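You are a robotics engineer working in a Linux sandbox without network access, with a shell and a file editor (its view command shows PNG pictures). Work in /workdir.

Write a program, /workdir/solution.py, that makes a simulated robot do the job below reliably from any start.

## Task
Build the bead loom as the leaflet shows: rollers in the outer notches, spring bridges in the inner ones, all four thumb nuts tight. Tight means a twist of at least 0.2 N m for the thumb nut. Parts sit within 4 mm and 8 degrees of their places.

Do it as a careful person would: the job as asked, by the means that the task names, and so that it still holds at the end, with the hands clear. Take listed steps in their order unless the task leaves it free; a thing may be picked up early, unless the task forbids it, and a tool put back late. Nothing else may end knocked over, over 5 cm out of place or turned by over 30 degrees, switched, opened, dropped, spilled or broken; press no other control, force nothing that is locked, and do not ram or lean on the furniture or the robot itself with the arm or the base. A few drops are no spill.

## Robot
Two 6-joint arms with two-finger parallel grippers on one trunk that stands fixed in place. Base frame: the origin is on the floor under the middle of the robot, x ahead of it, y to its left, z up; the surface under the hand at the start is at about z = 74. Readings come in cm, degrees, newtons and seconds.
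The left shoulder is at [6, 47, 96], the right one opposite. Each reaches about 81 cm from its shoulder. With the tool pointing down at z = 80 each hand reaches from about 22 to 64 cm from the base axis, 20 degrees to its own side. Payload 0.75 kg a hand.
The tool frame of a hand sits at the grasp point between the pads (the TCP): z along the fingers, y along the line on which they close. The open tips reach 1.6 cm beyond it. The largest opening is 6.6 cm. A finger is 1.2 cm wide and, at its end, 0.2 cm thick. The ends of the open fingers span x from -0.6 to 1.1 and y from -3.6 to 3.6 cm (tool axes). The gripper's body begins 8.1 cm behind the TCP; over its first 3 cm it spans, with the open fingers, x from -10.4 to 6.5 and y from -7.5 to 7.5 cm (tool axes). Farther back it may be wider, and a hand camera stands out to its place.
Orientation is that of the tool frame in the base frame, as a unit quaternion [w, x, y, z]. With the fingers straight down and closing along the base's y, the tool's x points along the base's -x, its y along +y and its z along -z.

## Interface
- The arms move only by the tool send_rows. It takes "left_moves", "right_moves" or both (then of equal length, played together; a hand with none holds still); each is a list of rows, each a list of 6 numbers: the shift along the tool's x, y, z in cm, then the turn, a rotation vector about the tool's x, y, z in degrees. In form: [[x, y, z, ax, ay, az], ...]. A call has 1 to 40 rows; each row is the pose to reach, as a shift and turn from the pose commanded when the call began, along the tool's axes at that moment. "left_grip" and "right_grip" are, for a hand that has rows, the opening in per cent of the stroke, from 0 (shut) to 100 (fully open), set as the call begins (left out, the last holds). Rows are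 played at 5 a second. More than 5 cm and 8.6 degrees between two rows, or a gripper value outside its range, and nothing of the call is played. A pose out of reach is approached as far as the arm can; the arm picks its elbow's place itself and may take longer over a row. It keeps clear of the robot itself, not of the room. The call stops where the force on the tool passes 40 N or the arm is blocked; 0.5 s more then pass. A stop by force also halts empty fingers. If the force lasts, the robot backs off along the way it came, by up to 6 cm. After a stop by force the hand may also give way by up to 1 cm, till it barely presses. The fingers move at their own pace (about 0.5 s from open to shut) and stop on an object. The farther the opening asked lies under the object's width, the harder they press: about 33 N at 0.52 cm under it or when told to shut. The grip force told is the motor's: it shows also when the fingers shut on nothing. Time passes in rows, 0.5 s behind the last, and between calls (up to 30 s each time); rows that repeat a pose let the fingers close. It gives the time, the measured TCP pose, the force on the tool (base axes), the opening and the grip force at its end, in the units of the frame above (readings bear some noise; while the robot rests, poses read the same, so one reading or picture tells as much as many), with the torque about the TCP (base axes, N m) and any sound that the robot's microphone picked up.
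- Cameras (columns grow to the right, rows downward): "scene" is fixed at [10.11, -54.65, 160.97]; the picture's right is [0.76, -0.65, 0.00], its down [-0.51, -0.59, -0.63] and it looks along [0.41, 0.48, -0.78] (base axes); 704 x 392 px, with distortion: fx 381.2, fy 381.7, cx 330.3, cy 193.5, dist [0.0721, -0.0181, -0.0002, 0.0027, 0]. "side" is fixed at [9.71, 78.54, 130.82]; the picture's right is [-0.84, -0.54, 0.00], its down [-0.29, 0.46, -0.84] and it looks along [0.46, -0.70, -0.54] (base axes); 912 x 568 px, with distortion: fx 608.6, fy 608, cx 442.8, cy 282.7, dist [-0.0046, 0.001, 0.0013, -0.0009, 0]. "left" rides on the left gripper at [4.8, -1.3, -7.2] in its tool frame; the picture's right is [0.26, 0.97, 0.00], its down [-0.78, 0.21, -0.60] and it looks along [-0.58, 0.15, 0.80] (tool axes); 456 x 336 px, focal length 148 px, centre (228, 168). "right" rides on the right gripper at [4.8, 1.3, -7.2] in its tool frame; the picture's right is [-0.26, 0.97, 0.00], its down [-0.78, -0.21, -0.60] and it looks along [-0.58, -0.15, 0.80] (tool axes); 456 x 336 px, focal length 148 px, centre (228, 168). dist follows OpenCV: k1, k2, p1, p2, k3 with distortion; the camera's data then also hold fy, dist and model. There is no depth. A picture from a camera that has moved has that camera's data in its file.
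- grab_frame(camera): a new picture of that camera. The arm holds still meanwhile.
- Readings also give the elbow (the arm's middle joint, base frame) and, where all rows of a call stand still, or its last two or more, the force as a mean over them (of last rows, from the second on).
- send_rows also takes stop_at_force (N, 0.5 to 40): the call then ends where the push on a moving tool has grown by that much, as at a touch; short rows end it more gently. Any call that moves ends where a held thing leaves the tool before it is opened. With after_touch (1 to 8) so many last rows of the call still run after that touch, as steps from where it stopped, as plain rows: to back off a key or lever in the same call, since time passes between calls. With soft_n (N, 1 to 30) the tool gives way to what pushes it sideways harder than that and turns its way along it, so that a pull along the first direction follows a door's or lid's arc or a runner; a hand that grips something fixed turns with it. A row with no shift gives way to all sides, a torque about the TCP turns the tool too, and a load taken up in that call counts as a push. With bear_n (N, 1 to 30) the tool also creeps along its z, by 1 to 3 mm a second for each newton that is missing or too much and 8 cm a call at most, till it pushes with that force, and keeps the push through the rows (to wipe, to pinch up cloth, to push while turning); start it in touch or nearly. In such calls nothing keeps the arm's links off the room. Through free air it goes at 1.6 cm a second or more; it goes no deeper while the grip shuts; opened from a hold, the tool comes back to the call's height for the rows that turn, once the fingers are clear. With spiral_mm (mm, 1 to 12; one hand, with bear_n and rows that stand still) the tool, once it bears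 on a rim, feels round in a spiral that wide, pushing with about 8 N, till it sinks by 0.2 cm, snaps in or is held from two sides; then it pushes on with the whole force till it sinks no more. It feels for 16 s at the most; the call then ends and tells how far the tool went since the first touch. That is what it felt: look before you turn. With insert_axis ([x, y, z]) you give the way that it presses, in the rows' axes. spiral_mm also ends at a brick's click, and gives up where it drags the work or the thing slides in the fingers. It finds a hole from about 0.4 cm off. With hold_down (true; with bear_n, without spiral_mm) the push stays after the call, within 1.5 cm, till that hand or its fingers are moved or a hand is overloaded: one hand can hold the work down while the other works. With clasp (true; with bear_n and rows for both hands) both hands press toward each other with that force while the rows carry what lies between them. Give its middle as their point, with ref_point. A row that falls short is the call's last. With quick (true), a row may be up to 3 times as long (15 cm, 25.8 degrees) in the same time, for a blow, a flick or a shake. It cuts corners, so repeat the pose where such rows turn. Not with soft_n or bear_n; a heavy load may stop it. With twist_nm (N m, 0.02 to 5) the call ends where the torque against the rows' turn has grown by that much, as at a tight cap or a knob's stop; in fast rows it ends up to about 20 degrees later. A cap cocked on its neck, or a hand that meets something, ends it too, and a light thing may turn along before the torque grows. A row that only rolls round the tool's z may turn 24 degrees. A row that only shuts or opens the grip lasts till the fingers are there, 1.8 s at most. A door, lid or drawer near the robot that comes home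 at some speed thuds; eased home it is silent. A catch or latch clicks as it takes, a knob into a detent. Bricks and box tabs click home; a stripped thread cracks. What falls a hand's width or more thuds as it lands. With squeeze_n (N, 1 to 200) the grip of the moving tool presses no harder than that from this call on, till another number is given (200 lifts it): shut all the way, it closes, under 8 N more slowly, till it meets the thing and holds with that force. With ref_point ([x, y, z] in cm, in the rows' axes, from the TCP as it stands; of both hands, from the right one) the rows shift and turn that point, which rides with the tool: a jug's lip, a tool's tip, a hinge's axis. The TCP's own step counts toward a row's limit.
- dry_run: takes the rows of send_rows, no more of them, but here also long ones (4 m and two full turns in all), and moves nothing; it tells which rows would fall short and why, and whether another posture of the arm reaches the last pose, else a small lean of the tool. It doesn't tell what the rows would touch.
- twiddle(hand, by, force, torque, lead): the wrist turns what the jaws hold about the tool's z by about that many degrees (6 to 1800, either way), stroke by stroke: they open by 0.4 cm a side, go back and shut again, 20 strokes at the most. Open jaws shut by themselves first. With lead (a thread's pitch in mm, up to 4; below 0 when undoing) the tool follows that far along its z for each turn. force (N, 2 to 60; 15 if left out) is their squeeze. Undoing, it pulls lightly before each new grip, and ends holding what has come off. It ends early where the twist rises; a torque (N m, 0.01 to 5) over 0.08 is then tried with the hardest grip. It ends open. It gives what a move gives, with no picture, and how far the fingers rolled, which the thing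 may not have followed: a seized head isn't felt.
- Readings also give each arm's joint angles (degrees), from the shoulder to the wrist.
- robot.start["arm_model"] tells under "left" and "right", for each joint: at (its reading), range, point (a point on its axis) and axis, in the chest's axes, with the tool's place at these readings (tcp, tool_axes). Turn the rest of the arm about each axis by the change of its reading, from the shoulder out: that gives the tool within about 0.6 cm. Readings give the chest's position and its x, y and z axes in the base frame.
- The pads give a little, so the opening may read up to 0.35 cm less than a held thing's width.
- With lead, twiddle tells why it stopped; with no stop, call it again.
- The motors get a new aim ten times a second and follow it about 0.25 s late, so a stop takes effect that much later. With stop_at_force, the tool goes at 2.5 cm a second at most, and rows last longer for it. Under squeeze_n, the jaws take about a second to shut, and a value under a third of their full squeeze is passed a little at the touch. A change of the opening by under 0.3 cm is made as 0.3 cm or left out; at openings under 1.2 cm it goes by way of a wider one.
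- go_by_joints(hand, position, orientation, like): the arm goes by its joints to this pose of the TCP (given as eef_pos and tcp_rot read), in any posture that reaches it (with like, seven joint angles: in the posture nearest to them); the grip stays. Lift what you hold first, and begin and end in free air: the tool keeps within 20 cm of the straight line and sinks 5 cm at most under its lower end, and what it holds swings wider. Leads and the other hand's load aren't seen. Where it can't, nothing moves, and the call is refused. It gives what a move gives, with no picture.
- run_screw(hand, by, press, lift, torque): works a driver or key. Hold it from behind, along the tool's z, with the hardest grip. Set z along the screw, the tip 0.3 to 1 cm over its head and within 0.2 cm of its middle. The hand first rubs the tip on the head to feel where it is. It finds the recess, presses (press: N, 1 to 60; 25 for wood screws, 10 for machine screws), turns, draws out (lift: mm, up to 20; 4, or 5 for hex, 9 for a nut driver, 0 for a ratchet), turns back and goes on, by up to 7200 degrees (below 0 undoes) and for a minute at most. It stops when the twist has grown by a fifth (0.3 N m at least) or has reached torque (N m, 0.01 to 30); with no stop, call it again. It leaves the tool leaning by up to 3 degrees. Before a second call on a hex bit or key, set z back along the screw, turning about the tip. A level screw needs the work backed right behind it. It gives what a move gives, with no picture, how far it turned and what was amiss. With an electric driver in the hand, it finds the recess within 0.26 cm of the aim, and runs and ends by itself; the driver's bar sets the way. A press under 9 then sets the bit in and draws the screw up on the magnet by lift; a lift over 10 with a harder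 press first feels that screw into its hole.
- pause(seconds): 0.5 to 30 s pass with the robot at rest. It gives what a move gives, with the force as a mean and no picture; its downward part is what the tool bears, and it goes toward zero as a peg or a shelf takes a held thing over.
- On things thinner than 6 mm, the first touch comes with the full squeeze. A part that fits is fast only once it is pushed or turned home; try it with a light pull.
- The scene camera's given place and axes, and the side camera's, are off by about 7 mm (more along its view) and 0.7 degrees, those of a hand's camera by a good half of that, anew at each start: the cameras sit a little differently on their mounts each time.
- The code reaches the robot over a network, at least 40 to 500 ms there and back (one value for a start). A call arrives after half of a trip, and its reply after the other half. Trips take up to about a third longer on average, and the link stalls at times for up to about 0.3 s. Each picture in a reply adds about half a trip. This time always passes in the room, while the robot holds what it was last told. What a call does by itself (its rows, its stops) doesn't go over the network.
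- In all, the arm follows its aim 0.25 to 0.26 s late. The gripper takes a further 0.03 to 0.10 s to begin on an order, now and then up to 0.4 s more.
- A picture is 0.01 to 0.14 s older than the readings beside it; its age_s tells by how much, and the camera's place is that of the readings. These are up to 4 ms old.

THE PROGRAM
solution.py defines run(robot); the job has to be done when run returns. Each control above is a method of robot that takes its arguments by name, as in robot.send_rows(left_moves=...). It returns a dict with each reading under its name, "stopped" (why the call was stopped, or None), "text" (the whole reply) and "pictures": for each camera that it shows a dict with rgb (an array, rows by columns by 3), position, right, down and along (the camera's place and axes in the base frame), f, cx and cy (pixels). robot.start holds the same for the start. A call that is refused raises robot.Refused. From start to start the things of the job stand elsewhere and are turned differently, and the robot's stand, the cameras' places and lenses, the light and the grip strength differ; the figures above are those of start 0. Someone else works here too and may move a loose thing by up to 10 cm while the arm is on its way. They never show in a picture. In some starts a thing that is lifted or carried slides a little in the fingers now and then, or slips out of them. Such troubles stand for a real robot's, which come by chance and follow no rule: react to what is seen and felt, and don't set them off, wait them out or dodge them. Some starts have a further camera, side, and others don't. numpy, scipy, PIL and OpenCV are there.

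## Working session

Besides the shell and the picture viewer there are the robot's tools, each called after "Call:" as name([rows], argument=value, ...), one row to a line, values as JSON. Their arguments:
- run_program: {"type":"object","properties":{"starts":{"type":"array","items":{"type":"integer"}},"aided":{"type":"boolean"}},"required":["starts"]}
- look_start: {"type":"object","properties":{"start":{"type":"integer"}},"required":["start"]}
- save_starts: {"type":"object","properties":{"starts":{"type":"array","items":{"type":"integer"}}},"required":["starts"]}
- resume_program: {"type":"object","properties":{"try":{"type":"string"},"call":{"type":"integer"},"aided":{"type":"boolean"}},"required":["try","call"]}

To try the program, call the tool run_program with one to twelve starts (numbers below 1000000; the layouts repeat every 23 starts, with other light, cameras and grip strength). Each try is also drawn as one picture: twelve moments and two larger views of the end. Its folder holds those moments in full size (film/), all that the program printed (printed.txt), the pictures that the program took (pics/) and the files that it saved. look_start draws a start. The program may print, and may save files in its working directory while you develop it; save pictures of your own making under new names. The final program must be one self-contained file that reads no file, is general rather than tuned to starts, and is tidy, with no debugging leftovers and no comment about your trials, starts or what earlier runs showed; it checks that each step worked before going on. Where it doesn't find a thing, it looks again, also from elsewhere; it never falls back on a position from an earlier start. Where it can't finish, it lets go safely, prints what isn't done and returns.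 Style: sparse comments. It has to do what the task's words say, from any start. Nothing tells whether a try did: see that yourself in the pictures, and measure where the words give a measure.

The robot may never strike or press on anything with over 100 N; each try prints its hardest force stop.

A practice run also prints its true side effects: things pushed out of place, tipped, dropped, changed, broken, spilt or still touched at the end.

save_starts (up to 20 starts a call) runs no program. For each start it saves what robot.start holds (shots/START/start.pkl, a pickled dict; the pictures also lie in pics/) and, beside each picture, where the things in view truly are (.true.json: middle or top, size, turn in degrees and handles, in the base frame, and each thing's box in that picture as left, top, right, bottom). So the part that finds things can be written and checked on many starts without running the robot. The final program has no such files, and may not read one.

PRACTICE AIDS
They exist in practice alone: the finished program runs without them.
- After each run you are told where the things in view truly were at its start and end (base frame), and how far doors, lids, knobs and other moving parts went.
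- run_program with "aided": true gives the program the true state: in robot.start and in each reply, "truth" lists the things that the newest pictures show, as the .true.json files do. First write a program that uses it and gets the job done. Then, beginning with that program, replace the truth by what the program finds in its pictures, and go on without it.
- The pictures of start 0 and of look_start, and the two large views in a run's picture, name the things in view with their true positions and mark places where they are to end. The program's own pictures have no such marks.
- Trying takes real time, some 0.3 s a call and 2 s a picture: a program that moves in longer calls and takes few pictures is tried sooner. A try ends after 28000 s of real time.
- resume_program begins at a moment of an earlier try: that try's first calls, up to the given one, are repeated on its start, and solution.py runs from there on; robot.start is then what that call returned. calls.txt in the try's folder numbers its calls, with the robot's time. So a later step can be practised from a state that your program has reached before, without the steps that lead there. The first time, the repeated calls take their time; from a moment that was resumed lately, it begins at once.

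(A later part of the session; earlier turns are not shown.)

Call:
run_program(starts=[1,4,9,21], aided=true)

```text
start 1: the program ran to its end; ended at 1116 s after 620 calls; force stops 0; side effects: none; picture: runs/012_start1/film.png
truly, at the start (base frame, cm): loom base middle [48.4, 4.8, 78.4], turned -161.0 degrees; warp roller middle [42.4, 60.1, 75.1], turned -115.0 degrees; spring bridge middle [44.5, 40.0, 76.3], turned -90.0 degrees; loom cheek middle [57.0, 32.3, 77.5], turned -90.0 degrees; clamp bar middle [52.8, 34.4, 75.3], turned -68.0 degrees; loom cheek middle [56.9, 44.7, 77.5], turned -45.0 degrees; clamp bar middle [44.7, 32.9, 75.3], turned -117.0 degrees; warp roller middle [47.4, -33.4, 75.1], turned 101.0 degrees; spring bridge middle [44.5, -23.0, 76.3], turned -90.0 degrees; loom cheek middle [57.0, -15.3, 77.5], turned -90.0 degrees; clamp bar middle [51.7, -17.1, 75.3], turned 73.0 degrees; loom cheek middle [57.0, -25.7, 77.5], turned -90.0 degrees; clamp bar middle [45.6, -10.5, 75.3], turned -7.0 degrees; thumb nut middle [28.7, 25.7, 74.7], turned 138.0 degrees; thumb nut middle [38.0, 32.7, 75.5], turned -124.0 degrees; thumb nut middle [35.6, -22.6, 74.8], turned 95.0 degrees
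truly, at the end (base frame, cm): loom base middle [33.1, 5.7, 78.4], turned -93.0 degrees; warp roller middle [33.8, 17.4, 80.0], turned -93.0 degrees; spring bridge middle [33.5, 14.8, 80.0], turned 87.0 degrees; loom cheek middle [28.8, 15.9, 78.2], turned -93.0 degrees; clamp bar middle [27.8, -4.1, 81.0], turned -93.0 degrees; loom cheek middle [27.8, -4.1, 78.2], turned -93.0 degrees; clamp bar middle [38.5, 15.3, 81.1], turned -92.0 degrees; warp roller middle [32.7, -6.3, 80.0], turned 87.0 degrees; spring bridge middle [32.6, -2.6, 81.1], turned -93.0 degrees; loom cheek middle [38.4, 15.4, 78.2], turned -93.0 degrees; clamp bar middle [37.4, -4.6, 81.0], turned 93.0 degrees; loom cheek middle [37.3, -4.6, 78.2], turned -93.0 degrees; clamp bar middle [33.8, 3.4, 76.5], turned 59.0 degrees; thumb nut middle [28.7, 25.7, 74.7], turned 138.0 degrees; thumb nut middle [38.0, 32.7, 75.5], turned -124.0 degrees; thumb nut middle [35.6, -22.6, 74.8], turned 95.0 degrees
seated ccccrrbbbbb----- cpu 106

start 4: the program ran to its end; ended at 952 s after 513 calls; force stops 0; side effects: none; picture: runs/012_start4/film.png
truly, at the start (base frame, cm): loom base middle [44.6, -0.2, 78.4], turned -21.0 degrees; warp roller middle [44.5, 35.0, 75.9], turned -90.0 degrees; spring bridge middle [44.5, 30.0, 76.3], turned -90.0 degrees; loom cheek middle [57.0, 22.3, 77.5], turned -90.0 degrees; clamp bar middle [51.3, 22.3, 75.3], turned -90.0 degrees; loom cheek middle [57.3, 29.4, 77.5], turned -17.0 degrees; clamp bar middle [35.3, 30.9, 74.5], turned -90.0 degrees; warp roller middle [44.5, -38.0, 75.9], turned -90.0 degrees; spring bridge middle [35.2, -31.7, 76.1], turned -91.0 degrees; loom cheek middle [69.4, -35.9, 76.7], turned 1.0 degrees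; clamp bar middle [35.8, -20.4, 74.9], turned -89.0 degrees; loom cheek middle [57.0, -35.7, 77.5], turned -90.0 degrees; clamp bar middle [45.8, -19.8, 75.2], turned 43.0 degrees; thumb nut middle [30.8, 15.0, 74.7], turned 171.0 degrees; thumb nut middle [40.0, 24.9, 75.5], turned 90.0 degrees; thumb nut middle [39.6, -26.4, 75.5], turned 173.0 degrees
truly, at the end (base frame, cm): loom base middle [39.7, -0.5, 78.4], turned -88.0 degrees; warp roller middle [39.5, 11.3, 80.0], turned -88.0 degrees; spring bridge middle [44.4, 32.3, 75.4], turned -175.0 degrees; loom cheek middle [34.6, 9.3, 78.2], turned -88.0 degrees; clamp bar middle [51.2, 21.7, 75.3], turned -90.0 degrees; loom cheek middle [44.3, 9.6, 78.2], turned -88.0 degrees; clamp bar middle [35.3, 30.9, 74.5], turned -90.0 degrees; warp roller middle [40.2, -12.2, 80.0], turned -88.0 degrees; spring bridge middle [40.3, -8.7, 81.6], turned -87.0 degrees; loom cheek middle [44.8, -10.3, 78.2], turned 92.0 degrees; clamp bar middle [35.8, -20.4, 74.9], turned -90.0 degrees; loom cheek middle [35.2, -10.6, 78.2], turned -88.0 degrees; clamp bar middle [45.8, -19.8, 75.2], turned 42.0 degrees; thumb nut middle [30.8, 15.0, 74.7], turned 171.0 degrees; thumb nut middle [39.7, 24.8, 75.5], turned 92.0 degrees; thumb nut middle [39.5, -26.4, 75.5], turned 173.0 degrees
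seated ccccrr-b-------- cpu 98

start 9: the program ran to its end; ended at 1776 s after 606 calls; force stops 0; side effects: loom bar0 on the floor; picture: runs/012_start9/film.png
truly, at the start (base frame, cm): loom base middle [39.7, -2.1, 78.4], turned 126.0 degrees; warp roller middle [53.4, 35.4, 75.9], turned -114.0 degrees; spring bridge middle [44.5, 30.0, 76.3], turned -90.0 degrees; loom cheek middle [57.1, 27.7, 77.5], turned 140.0 degrees; clamp bar middle [44.9, 24.2, 75.3], turned 93.0 degrees; loom cheek middle [67.9, 34.6, 76.7], turned 56.0 degrees; clamp bar middle [35.3, 23.5, 74.5], turned -90.0 degrees; warp roller middle [44.5, -38.0, 75.9], turned -90.0 degrees; spring bridge middle [44.5, -33.0, 76.3], turned -90.0 degrees; loom cheek middle [57.5, -21.1, 77.5], turned 74.0 degrees; clamp bar middle [51.1, -22.4, 75.3], turned -86.0 degrees; loom cheek middle [58.4, -32.4, 77.5], turned -42.0 degrees; clamp bar middle [42.5, -26.9, 75.3], turned -5.0 degrees; thumb nut middle [33.5, 17.2, 74.7], turned 49.0 degrees; thumb nut middle [40.5, 22.2, 75.5], turned -15.0 degrees; thumb nut middle [35.5, -30.9, 74.8], turned 42.0 degrees
truly, at the end (base frame, cm): loom base middle [33.1, -7.3, 78.4], turned 98.0 degrees; warp roller middle [31.1, 4.4, 80.0], turned -82.0 degrees; spring bridge middle [31.7, 0.8, 81.1], turned -81.0 degrees; loom cheek middle [26.8, 1.9, 78.2], turned 98.0 degrees; clamp bar middle [23.4, 14.0, 0.9], turned 32.0 degrees; loom cheek middle [36.3, 3.3, 78.2], turned -82.0 degrees; clamp bar middle [36.3, 3.4, 81.0], turned -82.0 degrees; warp roller middle [34.7, -19.0, 80.0], turned -82.0 degrees; spring bridge middle [34.1, -15.4, 81.1], turned -82.0 degrees; loom cheek middle [29.7, -17.9, 78.2],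 turned 99.0 degrees; clamp bar middle [39.2, -16.5, 81.0], turned -75.0 degrees; loom cheek middle [39.3, -16.5, 78.2], turned 99.0 degrees; clamp bar middle [29.8, -17.9, 81.0], turned 100.0 degrees; thumb nut middle [36.4, 3.3, 82.9], turned -98.0 degrees; thumb nut middle [26.6, 0.2, 81.2], turned -173.0 degrees; thumb nut middle [39.3, -16.5, 82.4], turned 160.0 degrees
seated ccccrrbbbbbbnnnn cpu 76

start 21: the program ran to its end; ended at 1202 s after 680 calls; force stops 0; side effects: none; picture: runs/012_start21/film.png
truly, at the start (base frame, cm): loom base middle [43.8, -5.9, 78.4], turned 62.0 degrees; warp roller middle [34.0, 28.8, 75.9], turned 87.0 degrees; spring bridge middle [40.6, 25.2, 76.3], turned -88.0 degrees; loom cheek middle [53.3, 17.9, 77.5], turned -88.0 degrees; clamp bar middle [47.6, 17.7, 75.3], turned -88.0 degrees; loom cheek middle [52.9, 32.2, 77.5], turned -54.0 degrees; clamp bar middle [40.4, 20.4, 75.3], turned -11.0 degrees; warp roller middle [39.5, -43.0, 75.9], turned -90.0 degrees; spring bridge middle [39.5, -38.0, 76.3], turned -90.0 degrees; loom cheek middle [52.0, -30.3, 77.5], turned -90.0 degrees; clamp bar middle [46.3, -30.3, 75.3], turned -90.0 degrees; loom cheek middle [61.6, -43.0, 76.7], turned -133.0 degrees; clamp bar middle [40.8, -30.3, 75.3], turned -90.0 degrees; thumb nut middle [32.4, 15.5, 75.2], turned 150.0 degrees; thumb nut middle [43.6, 30.1, 75.5], turned 122.0 degrees; thumb nut middle [34.6, -25.7, 75.5], turned -141.0 degrees
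truly, at the end (base frame, cm): loom base middle [35.2, -3.4, 78.4], turned 87.0 degrees; warp roller middle [35.8, 8.3, 80.0], turned 87.0 degrees; spring bridge middle [35.5, 4.7, 81.1], turned -93.0 degrees; loom cheek middle [40.7, 6.2, 78.2], turned -93.0 degrees; clamp bar middle [31.0, 6.9, 81.0], turned -95.0 degrees; loom cheek middle [31.0, 6.8, 78.2], turned -93.0 degrees; clamp bar middle [40.6, 6.3, 81.0], turned 88.0 degrees; warp roller middle [34.6, -15.3, 80.0], turned -93.0 degrees; spring bridge middle [34.9, -11.5, 81.1], turned -93.0 degrees; loom cheek middle [29.9, -13.1, 78.2], turned -93.0 degrees; clamp bar middle [29.9, -13.1, 81.0], turned -93.0 degrees; loom cheek middle [39.5, -13.7, 78.2], turned 87.0 degrees; clamp bar middle [39.4, -13.7, 81.4], turned -99.0 degrees; thumb nut middle [40.6, 6.3, 82.8], turned -34.0 degrees; thumb nut middle [24.9, 4.4, 74.7], turned -103.0 degrees; thumb nut middle [39.4, -13.7, 82.9], turned 28.0 degrees
seated ccccrrbbbbbbnnnn cpu 78
```

```bash
cd /workdir
cut -c1-230 runs/012_start21/dev.txt | head -150
```

```text
[40 68s] survey 16 base [43.78 -5.64 62.78] stretch 66.2 front 20.0 [[43.8, -5.9, 62.0]] [ 0.3  0.4 -0.8 -0.3  1.9  5. ] [-0.3 -0.3  0.4  2.6 -1.8  2. ]
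[40 68s] route [43.78 -5.64 62.78] [39.39 -4.82 76.39] [35. -4. 90.] 21
[95 176s] survey 16 base [35.29 -3.69 88.79] stretch 54.2 front 20.0 [[35.3, -4.1, 88.0]] [ 0.9  0.   0.3 -0.2  1.3  5.7] [-0.1 -0.3 -0.   2.5 -1.5  2.2]
[97 190s] inspect cheek [52.6  32.66 77.1 ] up [0.06 0.03 1.  ] moved [0.59 4.11] fix [-0.12 -0.07  0.07  0.26  0.09  0.05]
[97 190s] take left cheek tilt 4 cost 0.0 w 1.8 q [-17. -41.  76.  -1.  51.  38.]
[104 198s]   held [ 0.15  0.08 -0.39 -0.78  3.03 -0.62] support [ 92. 150.] open 1.74
[108 206s]   held [ 0.03 -0.01 -0.07 -0.43  0.28  0.03] support [57. 86.] open 1.74
[109 207s]     above [-0.02 -0.02  7.81] F [-0.6, 0.1, -0.1] M [-0.08, -0.09, -0.04]
[110 209s]     first [-0.01 -0.09  6.98] F [0.8, -1.2, 0.4] M [0.14, 0.04, -0.03]
[112 213s]     down [-0.   -0.05  0.38] F [-3.0, 5.4, 13.0] M [0.23, 0.05, 0.04]
[113 217s]     wiggled [-0.07 -0.05  0.06] F [3.9, -4.9, -2.0] M [0.16, 0.07, 0.0]
[114 217s]   held [ 0.05  0.   -0.01 -0.41 -0.77  0.22] support [51. 74.] open 1.71
[114 217s]     seen [-0.07 -0.11  0.02] F [3.9, -4.9, -2.0] M [0.16, 0.07, 0.0]
[118 221s] SEATED cheek [ 0.02  0.03  0.03  1.03 -0.69 -0.31] [65. 88.] truth (array([-0.06,  0.05,  0.05]), 0.0, 0)
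[121 226s] inspect cheek [52.92 18.49 77.49] up [0. 0. 1.] moved [0.07 0.52] fix [-0.19 -0.09 -0.02  0.02 -0.26  0.01]
[121 226s] take left cheek tilt 0 cost 0.0 w 1.8 q [-32. -28.  49.   0.  68.  56.]
[128 234s]   held [-0.02 -0.    0.09  0.47 -0.49 -0.02] support [ 74. 104.] open 1.74
[131 240s]   held [-0.    0.06  0.08 -1.32  0.03  0.15] support [ 71. 106.] open 1.74
[135 243s]     above [-0.05 -0.11  7.79] F [4.1, -4.6, -1.2] M [-0.01, 0.03, -0.02]
[136 245s]     first [-0.05 -0.11  7.02] F [2.1, -0.5, 1.7] M [0.05, 0.06, 0.0]
[138 250s]     down [-0.05 -0.13 -0.08] F [0.8, 1.2, 3.1] M [0.08, 0.04, 0.01]
[139 250s]   held [ 0.   -0.02 -0.06  0.46  0.02 -0.28] support [49. 79.] open 1.74
[139 250s]     seen [-0.06 -0.1  -0.03] F [0.8, 1.2, 3.1] M [0.08, 0.04, 0.01]
[143 254s] SEATED cheek [ 0.06 -0.01 -0.07  1.53 -1.72  0.01] [117. 153.] truth (array([-0.03,  0.15,  0.05]), 0.0, 0)
[148 265s] inspect cheek [ 52.21 -29.49  77.48] up [0.01 0.02 1.  ] moved [0.14 0.8 ] fix [-0.23  0.17 -0.08 -0.04 -0.1  -0.01]
[148 265s] take right cheek tilt 1 cost 0.0 w 1.8 q [ 21. -39.  71.  -1.  57. -69.]
[154 273s]   held [-0.07 -0.01 -0.01 -0.42  0.06  0.19] support [114. 141.] open 1.74
[157 278s]   held [-0.    0.02  0.05  0.65 -0.42 -1.1 ] support [ 90. 117.] open 1.74
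[158 280s]     above [-0.    0.02  7.67] F [-2.2, -3.3, -0.2] M [0.04, -0.04, 0.0]
[159 282s]     first [-0.   -0.01  6.9 ] F [0.7, 0.8, 1.4] M [-0.13, 0.03, 0.06]
[161 286s]     down [ 0.03  0.   -0.03] F [-1.2, -0.7, 8.8] M [-0.13, 0.07, 0.06]
[162 286s]   held [ 0.01 -0.01  0.02 -0.27  0.7   0.3 ] support [ 97. 125.] open 1.74
[162 286s]     seen [-0.07  0.06 -0.01] F [-1.2, -0.7, 8.8] M [-0.13, 0.07, 0.06]
[166 290s] SEATED cheek [-0.06 -0.03 -0.02 -1.26  1.64 -0.59] [142. 168.] truth (array([-0.08,  0.05,  0.05]), -1.0, 0)
[169 299s] inspect cheek [ 61.94 -42.22  76.75] up [ 0.   -0.01  1.  ] moved [0.14 0.88] fix [-0.31  0.16 -0.   -0.01 -0.36 -0.17]
[169 299s] take right cheek tilt 10 cost 6.0 w 1.8 q [  7. -18.  30.  -7.  85. 141.]
[177 308s]   held [-0.02 -0.04 -0.1   1.13 -0.04  0.42] support [147. 194.] open 1.77
[181 320s]   held [-0.01  0.01 -0.1   0.07 -0.07 -0.3 ] support [41. 52.] open 1.77
[184 323s]     above [-0.06 -0.01  7.73] F [3.6, 3.3, -0.1] M [-0.02, 0.11, -0.03]
[185 324s]     first [-0.06 -0.02  6.95] F [1.1, 1.0, 2.0] M [-0.09, 0.05, 0.08]
[187 329s]     down [ 0.04 -0.1   0.07] F [-0.1, -0.5, 3.4] M [-0.24, 0.12, 0.04]
[188 329s]   held [ 0.01 -0.01  0.11 -0.15  0.18  0.35] support [74. 92.] open 1.74
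[188 329s]     seen [ 0.04 -0.05 -0.14] F [-0.1, -0.5, 3.4] M [-0.24, 0.12, 0.04]
[192 332s] SEATED cheek [-0.    0.01 -0.05 -0.89  0.94 -0.28] [152. 180.] truth (array([-0.04,  0.05,  0.05]), 0.0, 0)
[195 338s] inspect roller [ 40.07 -42.37  75.86] up [ 0. -0.  1.] moved [  0.18 179.37] fix [0.1  0.12 0.01 0.06 0.18 0.15]
[195 338s] take right roller tilt 0 cost 0.0 w 2.2 q [  8. -56. 110.   0.  36.   7.]
[201 345s]   held [-0.06 -0.01  0.24  0.    0.3   0.04] support [ 92. 102.] open 2.06
[204 351s]   held [ 0.   -0.01 -0.   -0.   -0.37  0.07] support [82. 94.] open 2.06
[206 353s]     above [-0.01  0.05  1.77] F [-0.7, -1.2, 0.7] M [-0.03, 0.03, -0.02]
[207 355s]     first [-0.06  0.02  0.85] F [-0.2, 0.4, 1.6] M [-0.08, 0.06, -0.03]
[208 357s]     down [-0.05  0.09 -0.01] F [-2.6, -1.6, 9.7] M [-0.17, 0.21, -0.05]
[209 357s]   held [-0.01 -0.    0.01 -0.   -0.23  0.25] support [73. 91.] open 2.06
[209 357s]     seen [-0.04  0.05 -0.  ] F [-2.6, -1.6, 9.7] M [-0.17, 0.21, -0.05]
[213 361s] SEATED roller [-0.06  0.01  0.01  0.03  1.17 -0.18] [ 82. 107.] truth (array([-0.03,  0.08,  0.09]), 0.0, 15)
[216 367s] inspect roller [33.77 29.12 75.57] up [-0.05 -0.    1.  ] moved [0.42 2.63] fix [ 0.09 -0.16  0.04 -0.11  0.28 -0.17]
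[216 367s] take left roller tilt 3 cost 0.0 w 2.2 q [-33. -58. 115.   3.  31. -34.]
[222 374s]   held [-0.17  0.02 -0.2   0.01  3.71  0.11] support [ 68. 108.] open 2.06
[225 380s]   held [-0.06 -0.01 -0.05  0.01  0.87  0.07] support [53. 92.] open 2.06
[228 383s]     above [ 0.04 -0.03  1.79] F [4.1, -5.5, -2.8] M [0.13, 0.11, 0.03]
[229 384s]     first [ 0.   -0.14  1.22] F [1.2, 1.1, 3.8] M [0.14, 0.21, 0.0]
[230 386s]     down [-0.03 -0.28  0.73] F [-0.2, 2.4, 8.4] M [0.09, 0.05, 0.05]
[231 386s]   held [-0.41  0.01  0.16 -0.2  12.7  -0.66] support [41. 82.] open 2.06
[231 386s]     seen [-0.07 -0.68  0.58] F [-0.2, 2.4, 8.4] M [0.09, 0.05, 0.05]
[235 391s] SEATED roller [-0.15 -0.   -0.05  0.01  0.42 -0.28] [ 72. 110.] truth (array([-0.08,  0.31,  0.09]), 0.0, 15)
[238 397s] inspect bridge [ 39.92 -37.43  76.23] up [-0.   -0.01  1.  ] moved [0.02 1.61] fix [0.05 0.07 0.07 0.1  0.27 0.09]
[238 397s] take right bridge tilt 0 cost 0.0 w 1.2 q [ 16. -56. 108.  -1.  38.  16.]
[245 405s]   held [-0.09 -0.02  0.01 -0.16 -0.42 -0.01] support [104. 140.] open 1.07
[249 412s]   held [-0.01 -0.01  0.11  0.05 -0.08 -0.15] support [ 95. 134.] open 1.07
[253 415s]     above [-0.02  0.04  1.13] F [-2.5, -3.8, 0.1] M [0.13, -0.02, -0.02]
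[254 417s]     first [-0.03 -0.15  0.36] F [-0.1, 0.9, 1.5] M [-0.12, 0.07, 0.02]
[255 419s]     down [ 0.01 -0.24 -0.06] F [0.2, 0.7, 5.3] M [-0.13, -0.08, -0.04]
[256 419s]   held [-0.01 -0.01  0.08 -0.45  0.6   0.4 ] support [101. 134.] open 1.07
[256 419s]     seen [-0.06 -0.17 -0.19] F [0.2, 0.7, 5.3] M [-0.13, -0.08, -0.04]
[260 423s] SEATED bridge [ 0.06 -0.02 -0.01 -0.56 -2.24  0.16] [139. 183.] truth (array([ 0.02, -0.08,  0.14]), 0.0, 0)
[263 429s] inspect bridge [40.24 25.62 76.25] up [-0.01  0.02  1.  ] moved [0.06 1.24] fix [ 0.05 -0.09  0.09 -0.26  0.45 -0.16]
[263 429s] take left bridge tilt 1 cost 0.0 w 1.2 q [-32. -49.  95.   1.  45. -35.]
[270 438s]   held [-0.08 -0.   -0.06  0.23 -0.14  0.39] support [109. 137.] open 1.07
[274 444s]   held [-0.   -0.01  0.05  0.18  0.29  0.23] support [ 78. 105.] open 1.07
[277 447s]     above [-0.03 -0.01  1.34] F [-2.2, 3.2, -1.2] M [-0.15, -0.04, 0.02]
[278 449s]     first [-0.15 -0.13  0.7 ] F [0.2, 0.0, 10.1] M [0.17, 0.25, -0.01]
[279 451s]     down [-0.16 -0.18  0.67] F [-1.0, 1.6, 16.9] M [0.22, 0.23, 0.04]
[280 454s]     wiggled [-0.03 -0.24  0.22] F [3.9, -5.9, 0.1] M [0.1, -0.04, -0.06]
[281 454s]   held [-0.02  0.    0.07 -0.41  3.06  0.02] support [ 72. 100.] open 1.07
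[281 454s]     seen [-0.02 -0.16  0.17] F [3.9, -5.9, 0.1] M [0.1, -0.04, -0.06]
[285 459s] SEATED bridge [ 0.11 -0.06  0.07  1.37  0.39 -0.95] [123. 179.] truth (array([-0.11, -0.12,  0.14]), 0.0, 0)
[288 463s] inspect bar [40.12 20.79 75.34] up [-0.   -0.01  1.  ] moved [0.03 0.8 ] fix [-0.03 -0.15 -0.06  0.22 -0.12 -0.09]
[288 463s] take left bar tilt 0 cost 0.0 w 1.8 q [-38. -45.  89.   1.  46. -28.]
[294 469s]   held [ 0.   -0.01  0.09 -0.38 -0.53  0.04] support [59. 67.] open 1.74
[297 477s]   held [-0.    0.01  0.02 -0.74  0.44 -0.07] support [58. 66.] open 1.74
[301 480s]     above [-0.13  0.09  2.91] F [5.2, -6.4, -2.1] M [0.0, -0.07, -0.03]
[302 482s]     first [-0.12  0.08  2.5 ] F [-0.4, -1.0, 7.6] M [0.09, 0.17, -0.04]
[303 489s]   > send_rows {'bear_n': 6, 'spiral_mm': 4} | the left tool went since the first touch: [0.07, 0.27, -0.88] / stopped in row 2 (left hand): it sank and bears again, or is held from two sides; the commanded pose is now t
[303 489s]     spiral [ 0.13 -0.01  1.62] F [-2.3, 2.1, 4.5] M [-0.15, -0.04, -0.03]
[304 489s]   held [ 0.02 -0.01 -0.02 -0.1   0.74 -0.12] support [58. 66.] open 1.74
[304 489s]     seen [ 0.09 -0.    1.64] F [-2.3, 2.1, 4.5] M [-0.15, -0.04, -0.03]
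[305 491s]     down [-0.09 -0.15  1.01] F [-8.2, 11.1, 17.1] M [-0.07, 0.17, -0.04]
[306 495s]     wiggled [-0.11 -0.13  1.  ] F [1.4, -1.2, 10.1] M [0.2, 0.17, -0.03]
[307 495s]   held [ 0.2  -0.01 -0.62 -0.06  5.41  0.02] support [44. 65.] open 1.74
[307 495s]     seen [-0.33 -0.11  1.6 ] F [1.4, -1.2, 10.1] M [0.2, 0.17, -0.03]
[311 499s] SEATED bar [ 0.03  0.    0.32 -1.78 -1.01  1.11] [56. 85.] truth (array([-0.03,  0.05,  1.45]), 1.0, 12)
[314 508s] inspect bar [47.27 18.17 75.35] up [-0.01 -0.    1.  ] moved [0.05 0.52] fix [-0.06 -0.18 -0.08  0.06  0.01 -0.01]
[314 508s] take left bar tilt 0 cost 0.0 w 1.8 q [-35. -34.  67.  -0.  56.  53.]
[320 516s]   held [ 0.   -0.    0.08 -0.61  0.12 -0.15] support [71. 87.] open 1.74
[323 521s]   held [-0.01  0.01  0.02 -0.32  0.37  0.03] support [39. 53.] open 1.74
[327 525s]     above [-0.06 -0.05  2.98] F [0.8, -0.1, 1.1] M [-0.12, -0.07, 0.01]
[328 527s]     first [ 0.01 -0.01  2.04] F [0.8, -0.4, 2.0] M [0.13, 0.06, -0.01]
[329 530s]     down [ 0.01 -0.08  0.09] F [1.2, 0.7, 6.9] M [0.23, 0.05, 0.01]
[330 530s]   held [ 0.06  0.02  0.29 -0.59  4.76  0.09] support [47. 55.] open 1.74
[330 530s]     seen [ 0.12 -0.1  -0.18] F [1.2, 0.7, 6.9] M [0.23, 0.05, 0.01]
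[334 534s] SEATED bar [-0.07  0.    0.01 -0.81 -0.29  0.26] [65. 86.] truth (array([-0.07,  0.15,  0.15]), 0.0, 0)
[337 543s] inspect bar [ 41.09 -29.61  75.33] up [-0.   -0.01  1.  ] moved [0.07 0.86] fix [-0.08  0.18 -0.05  0.07  0.01  0.17]
[337 543s] take right bar tilt 1 cost 0.0 w 1.8 q [ 27. -50. 100.  -1.  40. -63.]
[344 550s]   held [-0.07 -0.01  0.03  0.46 -0.07  0.62] support [61. 79.] open 1.74
[348 557s]   held [-0.01 -0.01  0.05 -0.28 -0.52 -0.03] support [44. 59.] open 1.74
[351 560s]     above [-0.01 -0.01  2.88] F [2.2, 2.2, 0.4] M [-0.06, 0.1, -0.03]
[352 561s]     first [-0.06  0.07  2.02] F [1.4, 0.8, 2.4] M [-0.14, 0.01, 0.03]
[353 564s]     down [ 0.04 -0.12  1.05] F [-4.1, -5.5, 21.4] M [-0.17, 0.34, 0.02]
[354 567s]     wiggled [ 0.1  -0.15  0.98] F [-4.8, -5.0, 16.9] M [-0.23, 0.18, 0.03]
[355 567s]   held [ 0.1   0.03 -0.35  0.52 -7.18 -0.12] support [37. 56.] open 1.74
[355 567s]     seen [ 0.01 -0.06  1.3 ] F [-4.8, -5.0, 16.9] M [-0.23, 0.18, 0.03]
[359 571s] SEATED bar [ 0.04 -0.02  0.13 -0.19 -0.58  1.12] [49. 84.] truth (array([-0.04, -0.05,  1.45]), -1.0, 12)
[361 574s] inspect bar [ 46.56 -29.56  75.34] up [ 0.   -0.02  1.  ] moved [0.02 1.26] fix [-0.12  0.17 -0.03 -0.02  0.04  0.15]
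[361 574s] take right bar tilt 1 cost 0.0 w 1.8 q [ 24. -44.  87.  -0.  45. -66.]
[367 582s]   held [-0.    0.    0.01  0.68  0.34  0.3 ] support [58. 70.] open 1.74
[370 587s]    base True [0.53 0.11] support 202 252
[370 587s]   held [-0.03 -0.04  0.08  0.64 -1.02 -0.54] support [46. 70.] open 1.74
[374 591s]     above [-0.04  0.06  2.89] F [1.1, 0.5, -2.7] M [-0.01, 0.0, 0.0]
[375 593s]     first [ 0.05 -0.13  2.36] F [-1.2, -1.6, 10.8] M [-0.16, 0.18, -0.04]
[376 597s]   > send_rows {'bear_n': 6, 'spiral_mm': 4} | the right tool went since the first touch: [-0.04, -0.08, -2.32] / stopped in row 2 (right hand): it sank and bears again, or is held from two sides; the commanded pose is n
[376 597s]     spiral [-0.02 -0.1   0.03] F [-1.4, -1.2, 6.3] M [0.18, -0.04, 0.0]
[377 597s]   held [-0.05  0.01  0.03 -0.05 -2.69  0.2 ] support [54. 66.] open 1.74
[377 597s]     seen [ 0.04 -0.1  -0.01] F [-1.4, -1.2, 6.3] M [0.18, -0.04, 0.0]
[378 598s]     down [ 0.01 -0.1  -0.01] F [-4.3, -5.6, 9.9] M [0.13, -0.12, -0.03]
[379 598s]   held [ 0.11  0.02 -0.1   0.58  1.2   0.77] support [47. 64.] open 1.74
[379 598s]     seen [-0.07 -0.06  0.09] F [-4.3, -5.6, 9.9] M [0.13, -0.12, -0.03]
[383 602s] SEATED bar [ 0.01  0.   -0.01  1.81 -0.86 -0.41] [76. 84.] truth (array([-0.07, -0.05,  0.15]), 0.0, 0)
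[386 611s] inspect nut [43.29 30.53 75.48] up [-0. -0.  1.] moved [ 0.07 90.56] fix [ 0.03 -0.11 -0.05 -0.12 -0.01 -0.06]
[386 611s] take left nut tilt 0 cost 0.0 w 2.54 q [-24. -48.  95.   0.  43.   5.]
[392 618s]    base True [0.67 1.31] support 24 37
[392 618s]   held [ 0.18  0.05  0.19  0.32 -0.16  0.  ] support [40. 54.] open 2.44
[395 624s]   held [ 0.04 -0.03 -0.02 -0.24  3.81  0.02] support [39. 44.] open 2.44
[399 628s]     above [0.04 0.07 1.8 ] F [-1.1, 2.1, -1.5] M [-0.16, -0.05, 0.03]
[400 630s]     first [-0.15 -0.02  1.36] F [-0.6, -1.0, 7.0] M [0.19, 0.06, -0.03]
[401 637s]   > send_rows {'bear_n': 6, 'spiral_mm': 4} | the left tool went since the first touch: [0.36, -0.31, -0.59] / stopped in row 2 (left hand): it sank and bears again, or is held from two sides; the commanded pose is now 
[401 637s]     spiral [-0.44 -0.38  0.77] F [0.9, -1.8, 5.2] M [0.2, 0.08, -0.01]
[402 637s]   held [-0.02 -0.    0.06 -0.41  5.32  0.06] support [31. 39.] open 2.44
[402 637s]     seen [ 0.07 -0.33  0.72] F [0.9, -1.8, 5.2] M [0.2, 0.08, -0.01]
[403 637s]   held [-0.    0.    0.01 -0.3   0.66  0.05] support [30. 37.] open 2.44
[404 668s]   > twiddle {'hand': 'left', 'by': 720, 'force': 15, 'torque': 0.3, 'lead': 0.8} | fingers rolled: 160.0 / strokes: 2 / stopped: the grip shut on nothing
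[404 668s]     twiddle [-1.36  1.44  0.41] F [-0.2, 1.6, 0.2] M [-0.07, -0.01, 0.01]
```

```bash
cd /workdir; cut -c1-330 runs/012_start21/dev.txt | tail -n +151 | grep -v "held \[" | sed 's/; the commanded pose is now the measured one//; s/ M \[.*//' | head -70
```

```text
[406 670s]   > twiddle {'hand': 'left', 'by': 1800, 'force': 15, 'torque': 0.3, 'lead': 0.8} | fingers rolled: 0.0 / strokes: 0 / stopped: the jaws are shut, and hold nothing
[406 670s]     twiddle [-1.36  1.44  0.41] F [-0.7, 1.7, 0.6]
[408 673s]   > twiddle {'hand': 'left', 'by': 1800, 'force': 15, 'torque': 0.3, 'lead': 0.8} | fingers rolled: 0.0 / strokes: 0 / stopped: the jaws are shut, and hold nothing
[408 673s]     twiddle [-1.36  1.44  0.41] F [-0.3, 0.5, 0.1]
[410 675s]   > twiddle {'hand': 'left', 'by': 1800, 'force': 15, 'torque': 0.3, 'lead': 0.8} | fingers rolled: 0.0 / strokes: 0 / stopped: the jaws are shut, and hold nothing
[410 675s]     twiddle [-1.36  1.44  0.41] F [-0.3, 1.9, 0.3]
[412 677s]   > twiddle {'hand': 'left', 'by': 1800, 'force': 15, 'torque': 0.3, 'lead': 0.8} | fingers rolled: 0.0 / strokes: 0 / stopped: the jaws are shut, and hold nothing
[412 677s]     twiddle [-1.36  1.44  0.41] F [-1.0, 0.8, -0.7]
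[414 680s]   > twiddle {'hand': 'left', 'by': 1800, 'force': 15, 'torque': 0.3, 'lead': 0.8} | fingers rolled: 0.0 / strokes: 0 / stopped: the jaws are shut, and hold nothing
[414 680s]     twiddle [-1.36  1.44  0.41] F [-0.7, 1.3, -0.2]
[416 682s]   > twiddle {'hand': 'left', 'by': 1800, 'force': 15, 'torque': 0.3, 'lead': 0.8} | fingers rolled: 0.0 / strokes: 0 / stopped: the jaws are shut, and hold nothing
[416 682s]     twiddle [-1.36  1.44  0.41] F [0.2, 0.9, 0.5]
[421 686s]    base True [0.5 1.9] support 73 147
[421 686s] SEATED nut [ 0.04  0.   -0.02  0.04  0.02  0.  ] [19. 49.] truth (array([-2.85,  5.99, -7.4 ]), -10.0, 180)
[424 698s]    base True [0.43 1.97] support 38 106
[424 698s] inspect nut [ 36.03 -33.75  75.49] up [0. 0. 1.] moved [0.14 1.84] fix [0.08 0.12 0.16 0.01 0.29 0.1 ]
[424 698s] take right nut tilt 0 cost 0.0 w 2.54 q [ 24. -58. 114.   0.  33.   9.]
[434 711s]    base True [0.14 0.85] support 94 218
[435 713s]     above [ 0.04 -0.06  1.85] F [-1.5, -2.0, 0.0]
[436 715s]     first [-0.02  0.05  0.87] F [0.0, 0.2, 1.2]
[437 715s]    base True [2.09 0.77] support 157 192
[438 738s]   > twiddle {'hand': 'right', 'by': 720, 'force': 15, 'torque': 0.3, 'lead': 0.8} | fingers rolled: 160.0 / strokes: 2 / stopped: the grip shut on nothing
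[438 738s]     twiddle [-2.04 -0.18  0.81] F [-0.9, -1.0, 1.2]
[440 740s]   > twiddle {'hand': 'right', 'by': 1800, 'force': 15, 'torque': 0.3, 'lead': 0.8} | fingers rolled: 0.0 / strokes: 0 / stopped: the jaws are shut, and hold nothing
[440 740s]     twiddle [-2.04 -0.18  0.81] F [-1.0, -0.7, 2.0]
[442 742s]   > twiddle {'hand': 'right', 'by': 1800, 'force': 15, 'torque': 0.3, 'lead': 0.8} | fingers rolled: 0.0 / strokes: 0 / stopped: the jaws are shut, and hold nothing
[442 742s]     twiddle [-2.04 -0.18  0.81] F [-1.1, -0.8, 1.5]
[444 745s]   > twiddle {'hand': 'right', 'by': 1800, 'force': 15, 'torque': 0.3, 'lead': 0.8} | fingers rolled: 0.0 / strokes: 0 / stopped: the jaws are shut, and hold nothing
[444 745s]     twiddle [-2.04 -0.18  0.81] F [-1.1, -0.6, 1.0]
[446 747s]   > twiddle {'hand': 'right', 'by': 1800, 'force': 15, 'torque': 0.3, 'lead': 0.8} | fingers rolled: 0.0 / strokes: 0 / stopped: the jaws are shut, and hold nothing
[446 747s]     twiddle [-2.04 -0.18  0.81] F [-1.0, -0.7, 0.9]
[448 750s]   > twiddle {'hand': 'right', 'by': 1800, 'force': 15, 'torque': 0.3, 'lead': 0.8} | fingers rolled: 0.0 / strokes: 0 / stopped: the jaws are shut, and hold nothing
[448 750s]     twiddle [-2.04 -0.18  0.81] F [-1.1, -0.8, 0.9]
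[450 752s]   > twiddle {'hand': 'right', 'by': 1800, 'force': 15, 'torque': 0.3, 'lead': 0.8} | fingers rolled: 0.0 / strokes: 0 / stopped: the jaws are shut, and hold nothing
[450 752s]     twiddle [-2.04 -0.18  0.81] F [-0.7, -0.3, 0.7]
[455 756s] SEATED nut [-0.08  0.   -0.08  0.54  0.28  0.  ] [23. 41.] truth (array([-12.41,  -5.27,  -6.6 ]), 42.0, 0)
[459 768s] inspect nut [32.05 15.81 74.51] up [0.01 0.48 0.88] moved [0.33 5.08] fix [ 0.16 -0.21 -0.03 -0.07  0.2  -0.59]
[459 768s] take left nut tilt 28 cost 6.0 w 2.54 q [-63. -50. 111.  61.  28.  50.]
[466 779s] TROUBLE the fingers do not get down
[506 849s] survey 16 base [35.29 -2.94 87.65] stretch 53.9 front 20.0 [[35.3, -3.3, 87.0]] [ 0.8 -0.1  0.6 -0.2  1.   5.6] [-0.2 -0.3  0.4  2.5 -1.9  2. ]
[508 860s] inspect nut [ 35.08 -25.28  75.23] up [0.12 0.1  0.99] moved [0.33 8.14] fix [ 0.06  0.02  0.03 -0.29  0.09  0.13]
[508 860s] take right nut tilt 9 cost 0.0 w 2.54 q [ 37. -57. 114.   1.  24.  -9.]
[514 867s] set_down [ 33.5 -26.5  74.8] [0. 0. 1.] tilt 6
[522 878s] inspect nut [ 33.15 -26.69  75.31] up [0.01 0.05 1.  ] moved [0.29 2.72] fix [ 0.09  0.07  0.03 -0.28  0.19  0.06]
[522 878s] take right nut tilt 3 cost 0.0 w 2.54 q [ 36. -57. 114.   2.  31.   4.]
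[528 884s] set_down [ 33.5 -26.5  74.8] [0. 0. 1.] tilt 6
[536 895s] inspect nut [ 33.26 -26.68  75.4 ] up [0.05 0.07 1.  ] moved [0.12 4.91] fix [ 0.09  0.06  0.04 -0.21  0.22  0.1 ]
[536 895s] take right nut tilt 5 cost 0.0 w 2.54 q [ 37. -58. 116.   1.  28.  -9.]
[542 902s] set_down [ 33.5 -26.5  74.8] [0. 0. 1.] tilt 4
[550 913s] inspect nut [ 33.41 -26.45  75.49] up [0. 0. 1.] moved [0.21 0.21] fix [ 0.06  0.05  0.03 -0.32  0.23  0.05]
[550 913s] take right nut tilt 0 cost 0.0 w 2.54 q [ 37. -56. 111.  -0.  35.   7.]
[556 920s] set_down [ 33.5 -26.5  74.8] [0. 0. 1.] tilt 4
[564 929s] inspect nut [ 33.31 -26.66  75.34] up [0.05 0.04 1.  ] moved [ 0.16 30.12] fix [ 0.04  0.04  0.07 -0.2   0.21 -0.02]
[564 929s] take right nut tilt 4 cost 0.0 w 2.54 q [ 36. -58. 115.   1.  29.   6.]
[570 936s] set_down [ 33.5 -26.5  74.8] [0. 0. 1.] tilt 6
[578 945s] inspect nut [ 33.3  -26.67  75.27] up [0.06 0.   1.  ] moved [0.23 3.32] fix [ 0.03  0.04  0.05 -0.24  0.22  0.01]
[578 945s] take right nut tilt 3 cost 0.0 w 2.54 q [ 38. -57. 114.  -4.  31. -19.]
[584 954s] set_down [ 33.5 -26.5  74.8] [0. 0. 1.] tilt 4
[592 964s] inspect nut [ 33.4  -26.46  75.49] up [0. 0. 1.] moved [ 0.11 30.  ] fix [ 0.02  0.01  0.04 -0.28  0.25  0.06]
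[592 964s] take right nut tilt 0 cost 0.0 w 2.54 q [ 37. -56. 111.   0.  35.   7.]
[598 971s] set_down [ 33.5 -26.5  74.8] [0. 0. 1.] tilt 4
[606 981s] inspect nut [ 33.39 -26.56  75.49] up [0. 0. 1.] moved [0.13 0.25] fix [ 0.03  0.04  0.06 -0.23  0.28  0.04]
[606 981s] take right nut tilt 0 cost 0.0 w 2.54 q [ 37. -56. 111.  -0.  35.   7.]
[616 994s]     above [0.05 0.01 1.93] F [0.7, 1.6, 1.7]
[617 996s]     first [ 0.   -0.07  0.97] F [0.5, 1.6, 0.9]
[619 1038s]   > twiddle {'hand': 'right', 'by': 720, 'force': 15, 'torque': 0.3, 'lead': 0.8} | fingers rolled: 180.0 / strokes: 2 / stopped: the grip shut on nothing
[619 1038s]     twiddle [ 0.3  -0.37  1.58] F [-0.8, -0.2, 0.4]
[621 1040s]   > twiddle {'hand': 'right', 'by': 1800, 'force': 15, 'torque': 0.3, 'lead': 0.8} | fingers rolled: 0.0 / strokes: 0 / stopped: the jaws are shut, and hold nothing
[621 1040s]     twiddle [ 0.3  -0.37  1.58] F [-0.4, -0.2, -0.1]
[623 1042s]   > twiddle {'hand': 'right', 'by': 1800, 'force': 15, 'torque': 0.3, 'lead': 0.8} | fingers rolled: 0.0 / strokes: 0 / stopped: the jaws are shut, and hold nothing
```

```bash
cd /workdir; for s in 1 4 9; do echo == $s; grep "TROUBLE\|survey\|route\|SEATED\|set_down\|Error\|base [TF]" runs/012_start$s/dev.txt | sed 's/array//g; s/  */ /g' | cut -c1-150; done
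```

```text
== 1
[40 70s] survey 16 base [48.73 4.95 19.47] stretch 69.7 front 25.0 [[48.4, 4.8, -161.0]] [-0. -0.2 0.5 0.5 -1.6 -0.9] [-0.7 -0.2 0.2 2.6 -1.4 1.2]
[40 70s] route [48.73 4.95 19.47] [40.68 7.49 55.55] [33. 6. 90.] 44
[97 189s] survey 16 base [33.41 6.17 87.64] stretch 54.4 front 25.0 [[33.0, 6.1, -92.0]] [-0.2 -0.1 0.2 0.7 -1.5 -1. ] [-0.8 -0.4 0.4 2.6 -1.6 1.3]
[123 237s] SEATED cheek [-0.03 0. -0.04 1.88 1.67 -0.06] [131. 169.] truth (([-0.08, 0.05, 0.05]), 0.0, 0)
[150 278s] SEATED cheek [ 0.09 -0.03 0.02 -0.27 -2.56 -0.25] [166. 195.] truth (([-0.04, 0.05, 0.05]), 0.0, 0)
[176 326s] SEATED cheek [-0.02 -0. -0.06 1.44 1.32 0.12] [144. 186.] truth (([ 0.04, -0.15, 0.05]), 0.0, 0)
[181 338s] base True [0.6 0.32] support 111 134
[205 373s] SEATED cheek [ 0.11 -0.04 0.07 0.06 -1.68 -1.69] [161. 223.] truth (([-0.02, -0.05, 0.45]), -1.0, 1)
[226 407s] SEATED roller [ 0.02 0.01 -0.04 -0.08 -1.67 0.27] [ 80. 117.] truth (([0.03, 0.12, 0.29]), 2.0, 44)
[248 439s] SEATED roller [ 0.02 0.03 -0.09 -0.02 -0.46 -0.22] [ 81. 108.] truth (([-0.03, 0.18, 0.09]), 0.0, 135)
[274 478s] SEATED bridge [-0.06 0.07 0.12 -3.14 0.43 -0.79] [ 60. 202.] truth (([ 1. , -0.22, -0.26]), 1.0, 90)
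[298 513s] SEATED bridge [ 0.08 -0.04 -0.08 0.01 -1.08 0.28] [147. 200.] truth (([ 0.02, -0.22, 0.14]), 1.0, 0)
[307 529s] base True [0.12 0.33] support 15 53
[320 549s] SEATED bar [-0.02 0.03 0.06 -0.76 -0.11 0.56] [74. 86.] truth (([-0.06, -0.02, 0.15]), 1.0, 0)
[324 559s] base True [0.5 0.41] support 50 59
[346 603s] SEATED bar [-0.01 -0.02 0.11 -0.44 -0.24 2.35] [44. 78.] truth (([-0.06, -0.03, 0.15]), 6.0, 0)
[370 643s] SEATED bar [ 0.01 -0.03 0.3 2.17 -0.1 1.24] [77. 90.] truth (([-0.03, -0.08, 0.25]), 1.0, 1)
[379 662s] set_down [34. 3.5 75.8] [0. 0. 1.] tilt 4
[390 686s] TROUBLE the bar does not look as it should
[430 757s] survey 15 base [33.46 5.75 86.8 ] stretch 53.9 front 25.0 [[33.1, 5.7, -93.0]] [-0.1 -0.2 0.2 0.6 -1.3 -0.9] [-0.9 -0.1 0.2 2.7 -1.5 1.1]
[430 757s] TROUBLE no loose bar is in sight
[468 829s] survey 15 base [33.45 5.75 86.83] stretch 53.9 front 25.0 [[33.1, 5.7, -93.0]] [-0.1 -0.2 0.3 0.6 -1.4 -1. ] [-0.9 -0.1 0.2 2.7 -1.5 1. ]
[468 829s] TROUBLE no loose bar is in sight
[506 901s] survey 15 base [33.46 5.71 86.77] stretch 53.9 front 25.0 [[33.1, 5.7, -93.0]] [-0.2 -0.1 0.2 0.6 -1.4 -1. ] [-0.9 -0.3 0.4 2.7 -1.6 1. ]
[506 901s] TROUBLE no loose bar is in sight
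[544 973s] survey 15 base [33.46 5.72 86.82] stretch 53.9 front 25.0 [[33.1, 5.7, -93.0]] [-0.2 -0.2 0.2 0.6 -1.4 -1. ] [-0.9 -0.3 0.4 2.7 -1.5 1. ]
[544 973s] TROUBLE no loose bar is in sight
[582 1044s] survey 15 base [33.41 5.72 86.84] stretch 53.9 front 25.0 [[33.1, 5.7, -93.0]] [-0.2 -0.2 0.3 0.6 -1.3 -1.1] [-0.8 -0.2 0.4 2.7 -1.5 1.1]
[582 1044s] TROUBLE no loose bar is in sight
[620 1116s] survey 15 base [33.49 5.78 86.82] stretch 54.0 front 25.0 [[33.1, 5.7, -93.0]] [-0.1 -0.2 0.2 0.6 -1.3 -0.9] [-0.9 -0.1 0.2 2.7 -1.5 1.1]
== 4
[40 73s] survey 16 base [ 43.94 0.58 -20.49] stretch 67.5 front 25.0 [[44.6, -0.2, -21.0]] [-0.9 0.2 0.5 5.5 3.3 -5.8] [ 0.6 -0.1 0.1 1. -0.4 -0.7]
[40 73s] route [ 43.94 0.58 -20.49] [ 41.39 0.28 -56.36] [ 39. 0. -90.] 32
[95 191s] survey 16 base [ 39.03 0.14 -87.32] stretch 54.4 front 25.0 [[39.7, -0.5, -88.0]] [-1. 0.3 0.5 5.5 3.2 -5.9] [ 0.6 -0.1 0.2 1.1 -0.4 -0.7]
[119 241s] SEATED cheek [-0.05 -0.04 0.04 -1.12 1.46 0.06] [148. 173.] truth (([-0.06, -0.05, 0.05]), 0.0, 0)
[145 283s] SEATED cheek [ 0.02 0.05 0.06 0.83 -0.27 0.76] [ 90. 111.] truth (([ 0.02, -0.05, 0.05]), 0.0, 0)
[171 320s] SEATED cheek [ 0.04 0.04 -0.01 0.84 -0.15 0.02] [130. 164.] truth (([0.06, 0.05, 0.05]), 0.0, 0)
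[184 343s] TROUBLE the cheek has slipped out
[224 415s] survey 16 base [ 39.09 0.17 -87.22] stretch 54.5 front 25.0 [[39.8, -0.5, -88.0]] [-0.9 0.2 0.7 5.5 3. -5.8] [ 0.6 -0.1 0.3 1.1 -0.6 -0.7]
[253 471s] SEATED cheek [-0.03 -0. -0.03 -0.97 0.89 0.08] [165. 185.] truth (([ 0.07, -0.05, 0.05]), 0.0, 0)
[278 506s] SEATED roller [ 0.1 0.02 -0.04 -0.03 0.59 -0.03] [ 86. 105.] truth (([-0.07, 0.09, 0.19]), 0.0, 4)
[299 538s] SEATED roller [ 0.05 -0.02 -0.05 -0.02 0.64 -0.34] [ 77. 106.] truth (([0.08, 0.21, 0.09]), 0.0, 15)
[322 576s] SEATED bridge [ 0.16 0. -0.12 -1.33 0.8 1.16] [130. 194.] truth (([0.1 , 0.31, 0.64]), 1.0, 9)
[322 576s] TROUBLE no loose bridge is in sight
[361 647s] survey 15 base [ 39.07 0.14 -87.51] stretch 54.4 front 25.0 [[39.7, -0.5, -88.0]] [-1. 0.2 0.7 5.6 2.9 -5.9] [ 0.6 -0.1 0.3 1.1 -0.6 -0.6]
[361 647s] TROUBLE no loose bridge is in sight
[399 723s] survey 15 base [ 39.05 0.14 -87.52] stretch 54.4 front 25.0 [[39.7, -0.5, -88.0]] [-1. 0.2 0.7 5.6 3. -5.8] [ 0.6 -0.1 0.4 1.1 -0.7 -0.7]
[399 723s] TROUBLE no loose bridge is in sight
[437 799s] survey 16 base [ 39.05 0.1 -87.52] stretch 54.4 front 25.0 [[39.7, -0.5, -88.0]] [-1. 0.2 0.7 5.6 2.9 -5.8] [ 0.5 -0.1 0.4 1.1 -0.6 -0.7]
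[437 799s] TROUBLE there is no way to take a bridge
[475 875s] survey 15 base [ 39.11 0.1 -87.56] stretch 54.4 front 25.0 [[39.7, -0.5, -88.0]] [-1. 0.3 0.4 5.6 3.1 -5.7] [ 0.5 -0.1 0.3 1.1 -0.6 -0.7]
[475 875s] TROUBLE no loose bridge is in sight
[513 952s] survey 16 base [ 39.05 0.13 -87.52] stretch 54.4 front 25.0 [[39.7, -0.5, -88.0]] [-1. 0.2 0.7 5.6 2.9 -5.9] [ 0.6 -0.1 0.4 1.1 -0.6 -0.6]
== 9
[40 76s] survey 16 base [ 39.39 -2.03 -54.86] stretch 59.3 front 25.0 [[39.7, -2.1, 126.0]] [-2.3 0.1 0.1 6.1 -0.9 -0.9] [-1. -0.3 0.5 1.6 1. -2.8]
[40 76s] route [ 39.39 -2.03 -54.86] [ 38.65 -1.48 -73.46] [ 38. -1. -90.] 18
[95 193s] survey 16 base [ 38.03 -1.07 -87.5 ] stretch 53.4 front 25.0 [[38.3, -1.2, 93.0]] [-2.2 0.1 0.1 6. -0.8 -0.8] [-1. -0.2 0.3 1.6 1.1 -2.7]
[121 242s] SEATED cheek [-0.08 -0.07 0.11 -0.65 0.77 -0.96] [151. 186.] truth (([-0.04, -0.03, 0.05]), 0.0, 0)
[148 287s] SEATED cheek [-0.02 -0.06 0.04 -1.06 0.29 -0.73] [154. 193.] truth (([-0.04, -0.01, 0.05]), 0.0, 0)
[176 332s] SEATED cheek [-0.02 -0.01 -0.05 1.76 1.16 0.39] [145. 177.] truth (([0.04, 0.01, 0.05]), 0.0, 0)
[198 374s] SEATED cheek [ 0.19 0.08 0.02 0.42 -4.51 0.28] [106. 139.] truth (([-0.07, -0.07, 0.05]), 0.0, 0)
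[221 411s] SEATED roller [-0.04 -0. -0.02 -0.02 0.55 -0.69] [ 88. 112.] truth (([-0.06, -0.02, 0.09]), 0.0, 15)
[224 418s] TROUBLE the roller is no longer where it was
[263 491s] survey 16 base [ 37.94 -1.24 -87.54] stretch 53.5 front 25.0 [[38.3, -1.2, 93.0]] [-2.5 0.3 -0.1 6.1 -0.8 -1. ] [-0.9 -0.4 0.7 1.5 1. -2.7]
[287 535s] SEATED roller [-0.06 -0.02 -0.04 -0.01 0.16 -0.29] [ 76. 114.] truth (([ 0.06, -0.08, 0.19]), 0.0, 24)
[308 568s] SEATED bridge [ 0.05 -0.04 -0.25 0.82 -1.46 0. ] [147. 190.] truth (([-0.1 , 0.08, 0.14]), 0.0, 0)
[333 607s] SEATED bridge [ 0.12 0.03 -0.02 -0.07 0.1 -0.38] [143. 184.] truth (([0.02, 0.12, 0.14]), 0.0, 0)
[357 647s] SEATED bar [-0. 0.03 0.39 0.32 0.13 0.11] [70. 85.] truth (([-0.13, 0.08, 0.55]), 0.0, 0)
[382 706s] SEATED bar [-0.09 0.11 0.13 -2.49 -0.19 -2.08] [43. 90.] truth (([ 0.82, -0.33, 2.15]), 0.0, 50)
[406 747s] SEATED bar [ 0.02 0.01 0.06 0.03 -0.08 -0.76] [82. 92.] truth (([-0.13, 0.09, 0.15]), 0.0, 0)
[428 789s] SEATED bar [ 0.07 0.05 0.08 1.61 3.96 -0.89] [43. 94.] truth (([-0.06, 0.03, 1.45]), -1.0, 12)
[467 968s] base True [0.56 1.51] support 188 231
[467 968s] SEATED nut [-0.06 -0. -0.02 -0.27 -0.72 0. ] [17. 44.] truth (([ 1.4 , -0.57, -0.9 ]), -13.0, 2)
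[503 1044s] SEATED nut [ 0.16 0.04 0.28 -0.33 0.55 0. ] [36. 45.] truth (([-0.01, 0.09, 0.8 ]), -17.0, 0)
[506 1051s] base True [0.51 0.03] support 22 28
[521 1082s] base True [0.52 0.13] support 177 192
[532 1283s] base True [0.72 2.84] support 106 290
[532 1283s] SEATED nut [ 0.02 0. 0.09 -0.06 -0.22 0. ] [44. 54.] truth (([-18.3 , -0.85, -0.9 ]), -12.0, 2)
[546 1304s] base True [0.53 0.72] support 122 154
[567 1701s] base False [0. 0.] support 30 196
[567 1701s] TROUBLE the base is not where it was
[606 1776s] survey 16 base [ 32.81 -7.2 -81.89] stretch 53.9 front 25.0 [[33.1, -7.3, 98.0]] [-2.3 0.3 0. 6. -0.8 -1. ] [-0.9 -0.1 0.4 1.5 0.8 -2.9]
```

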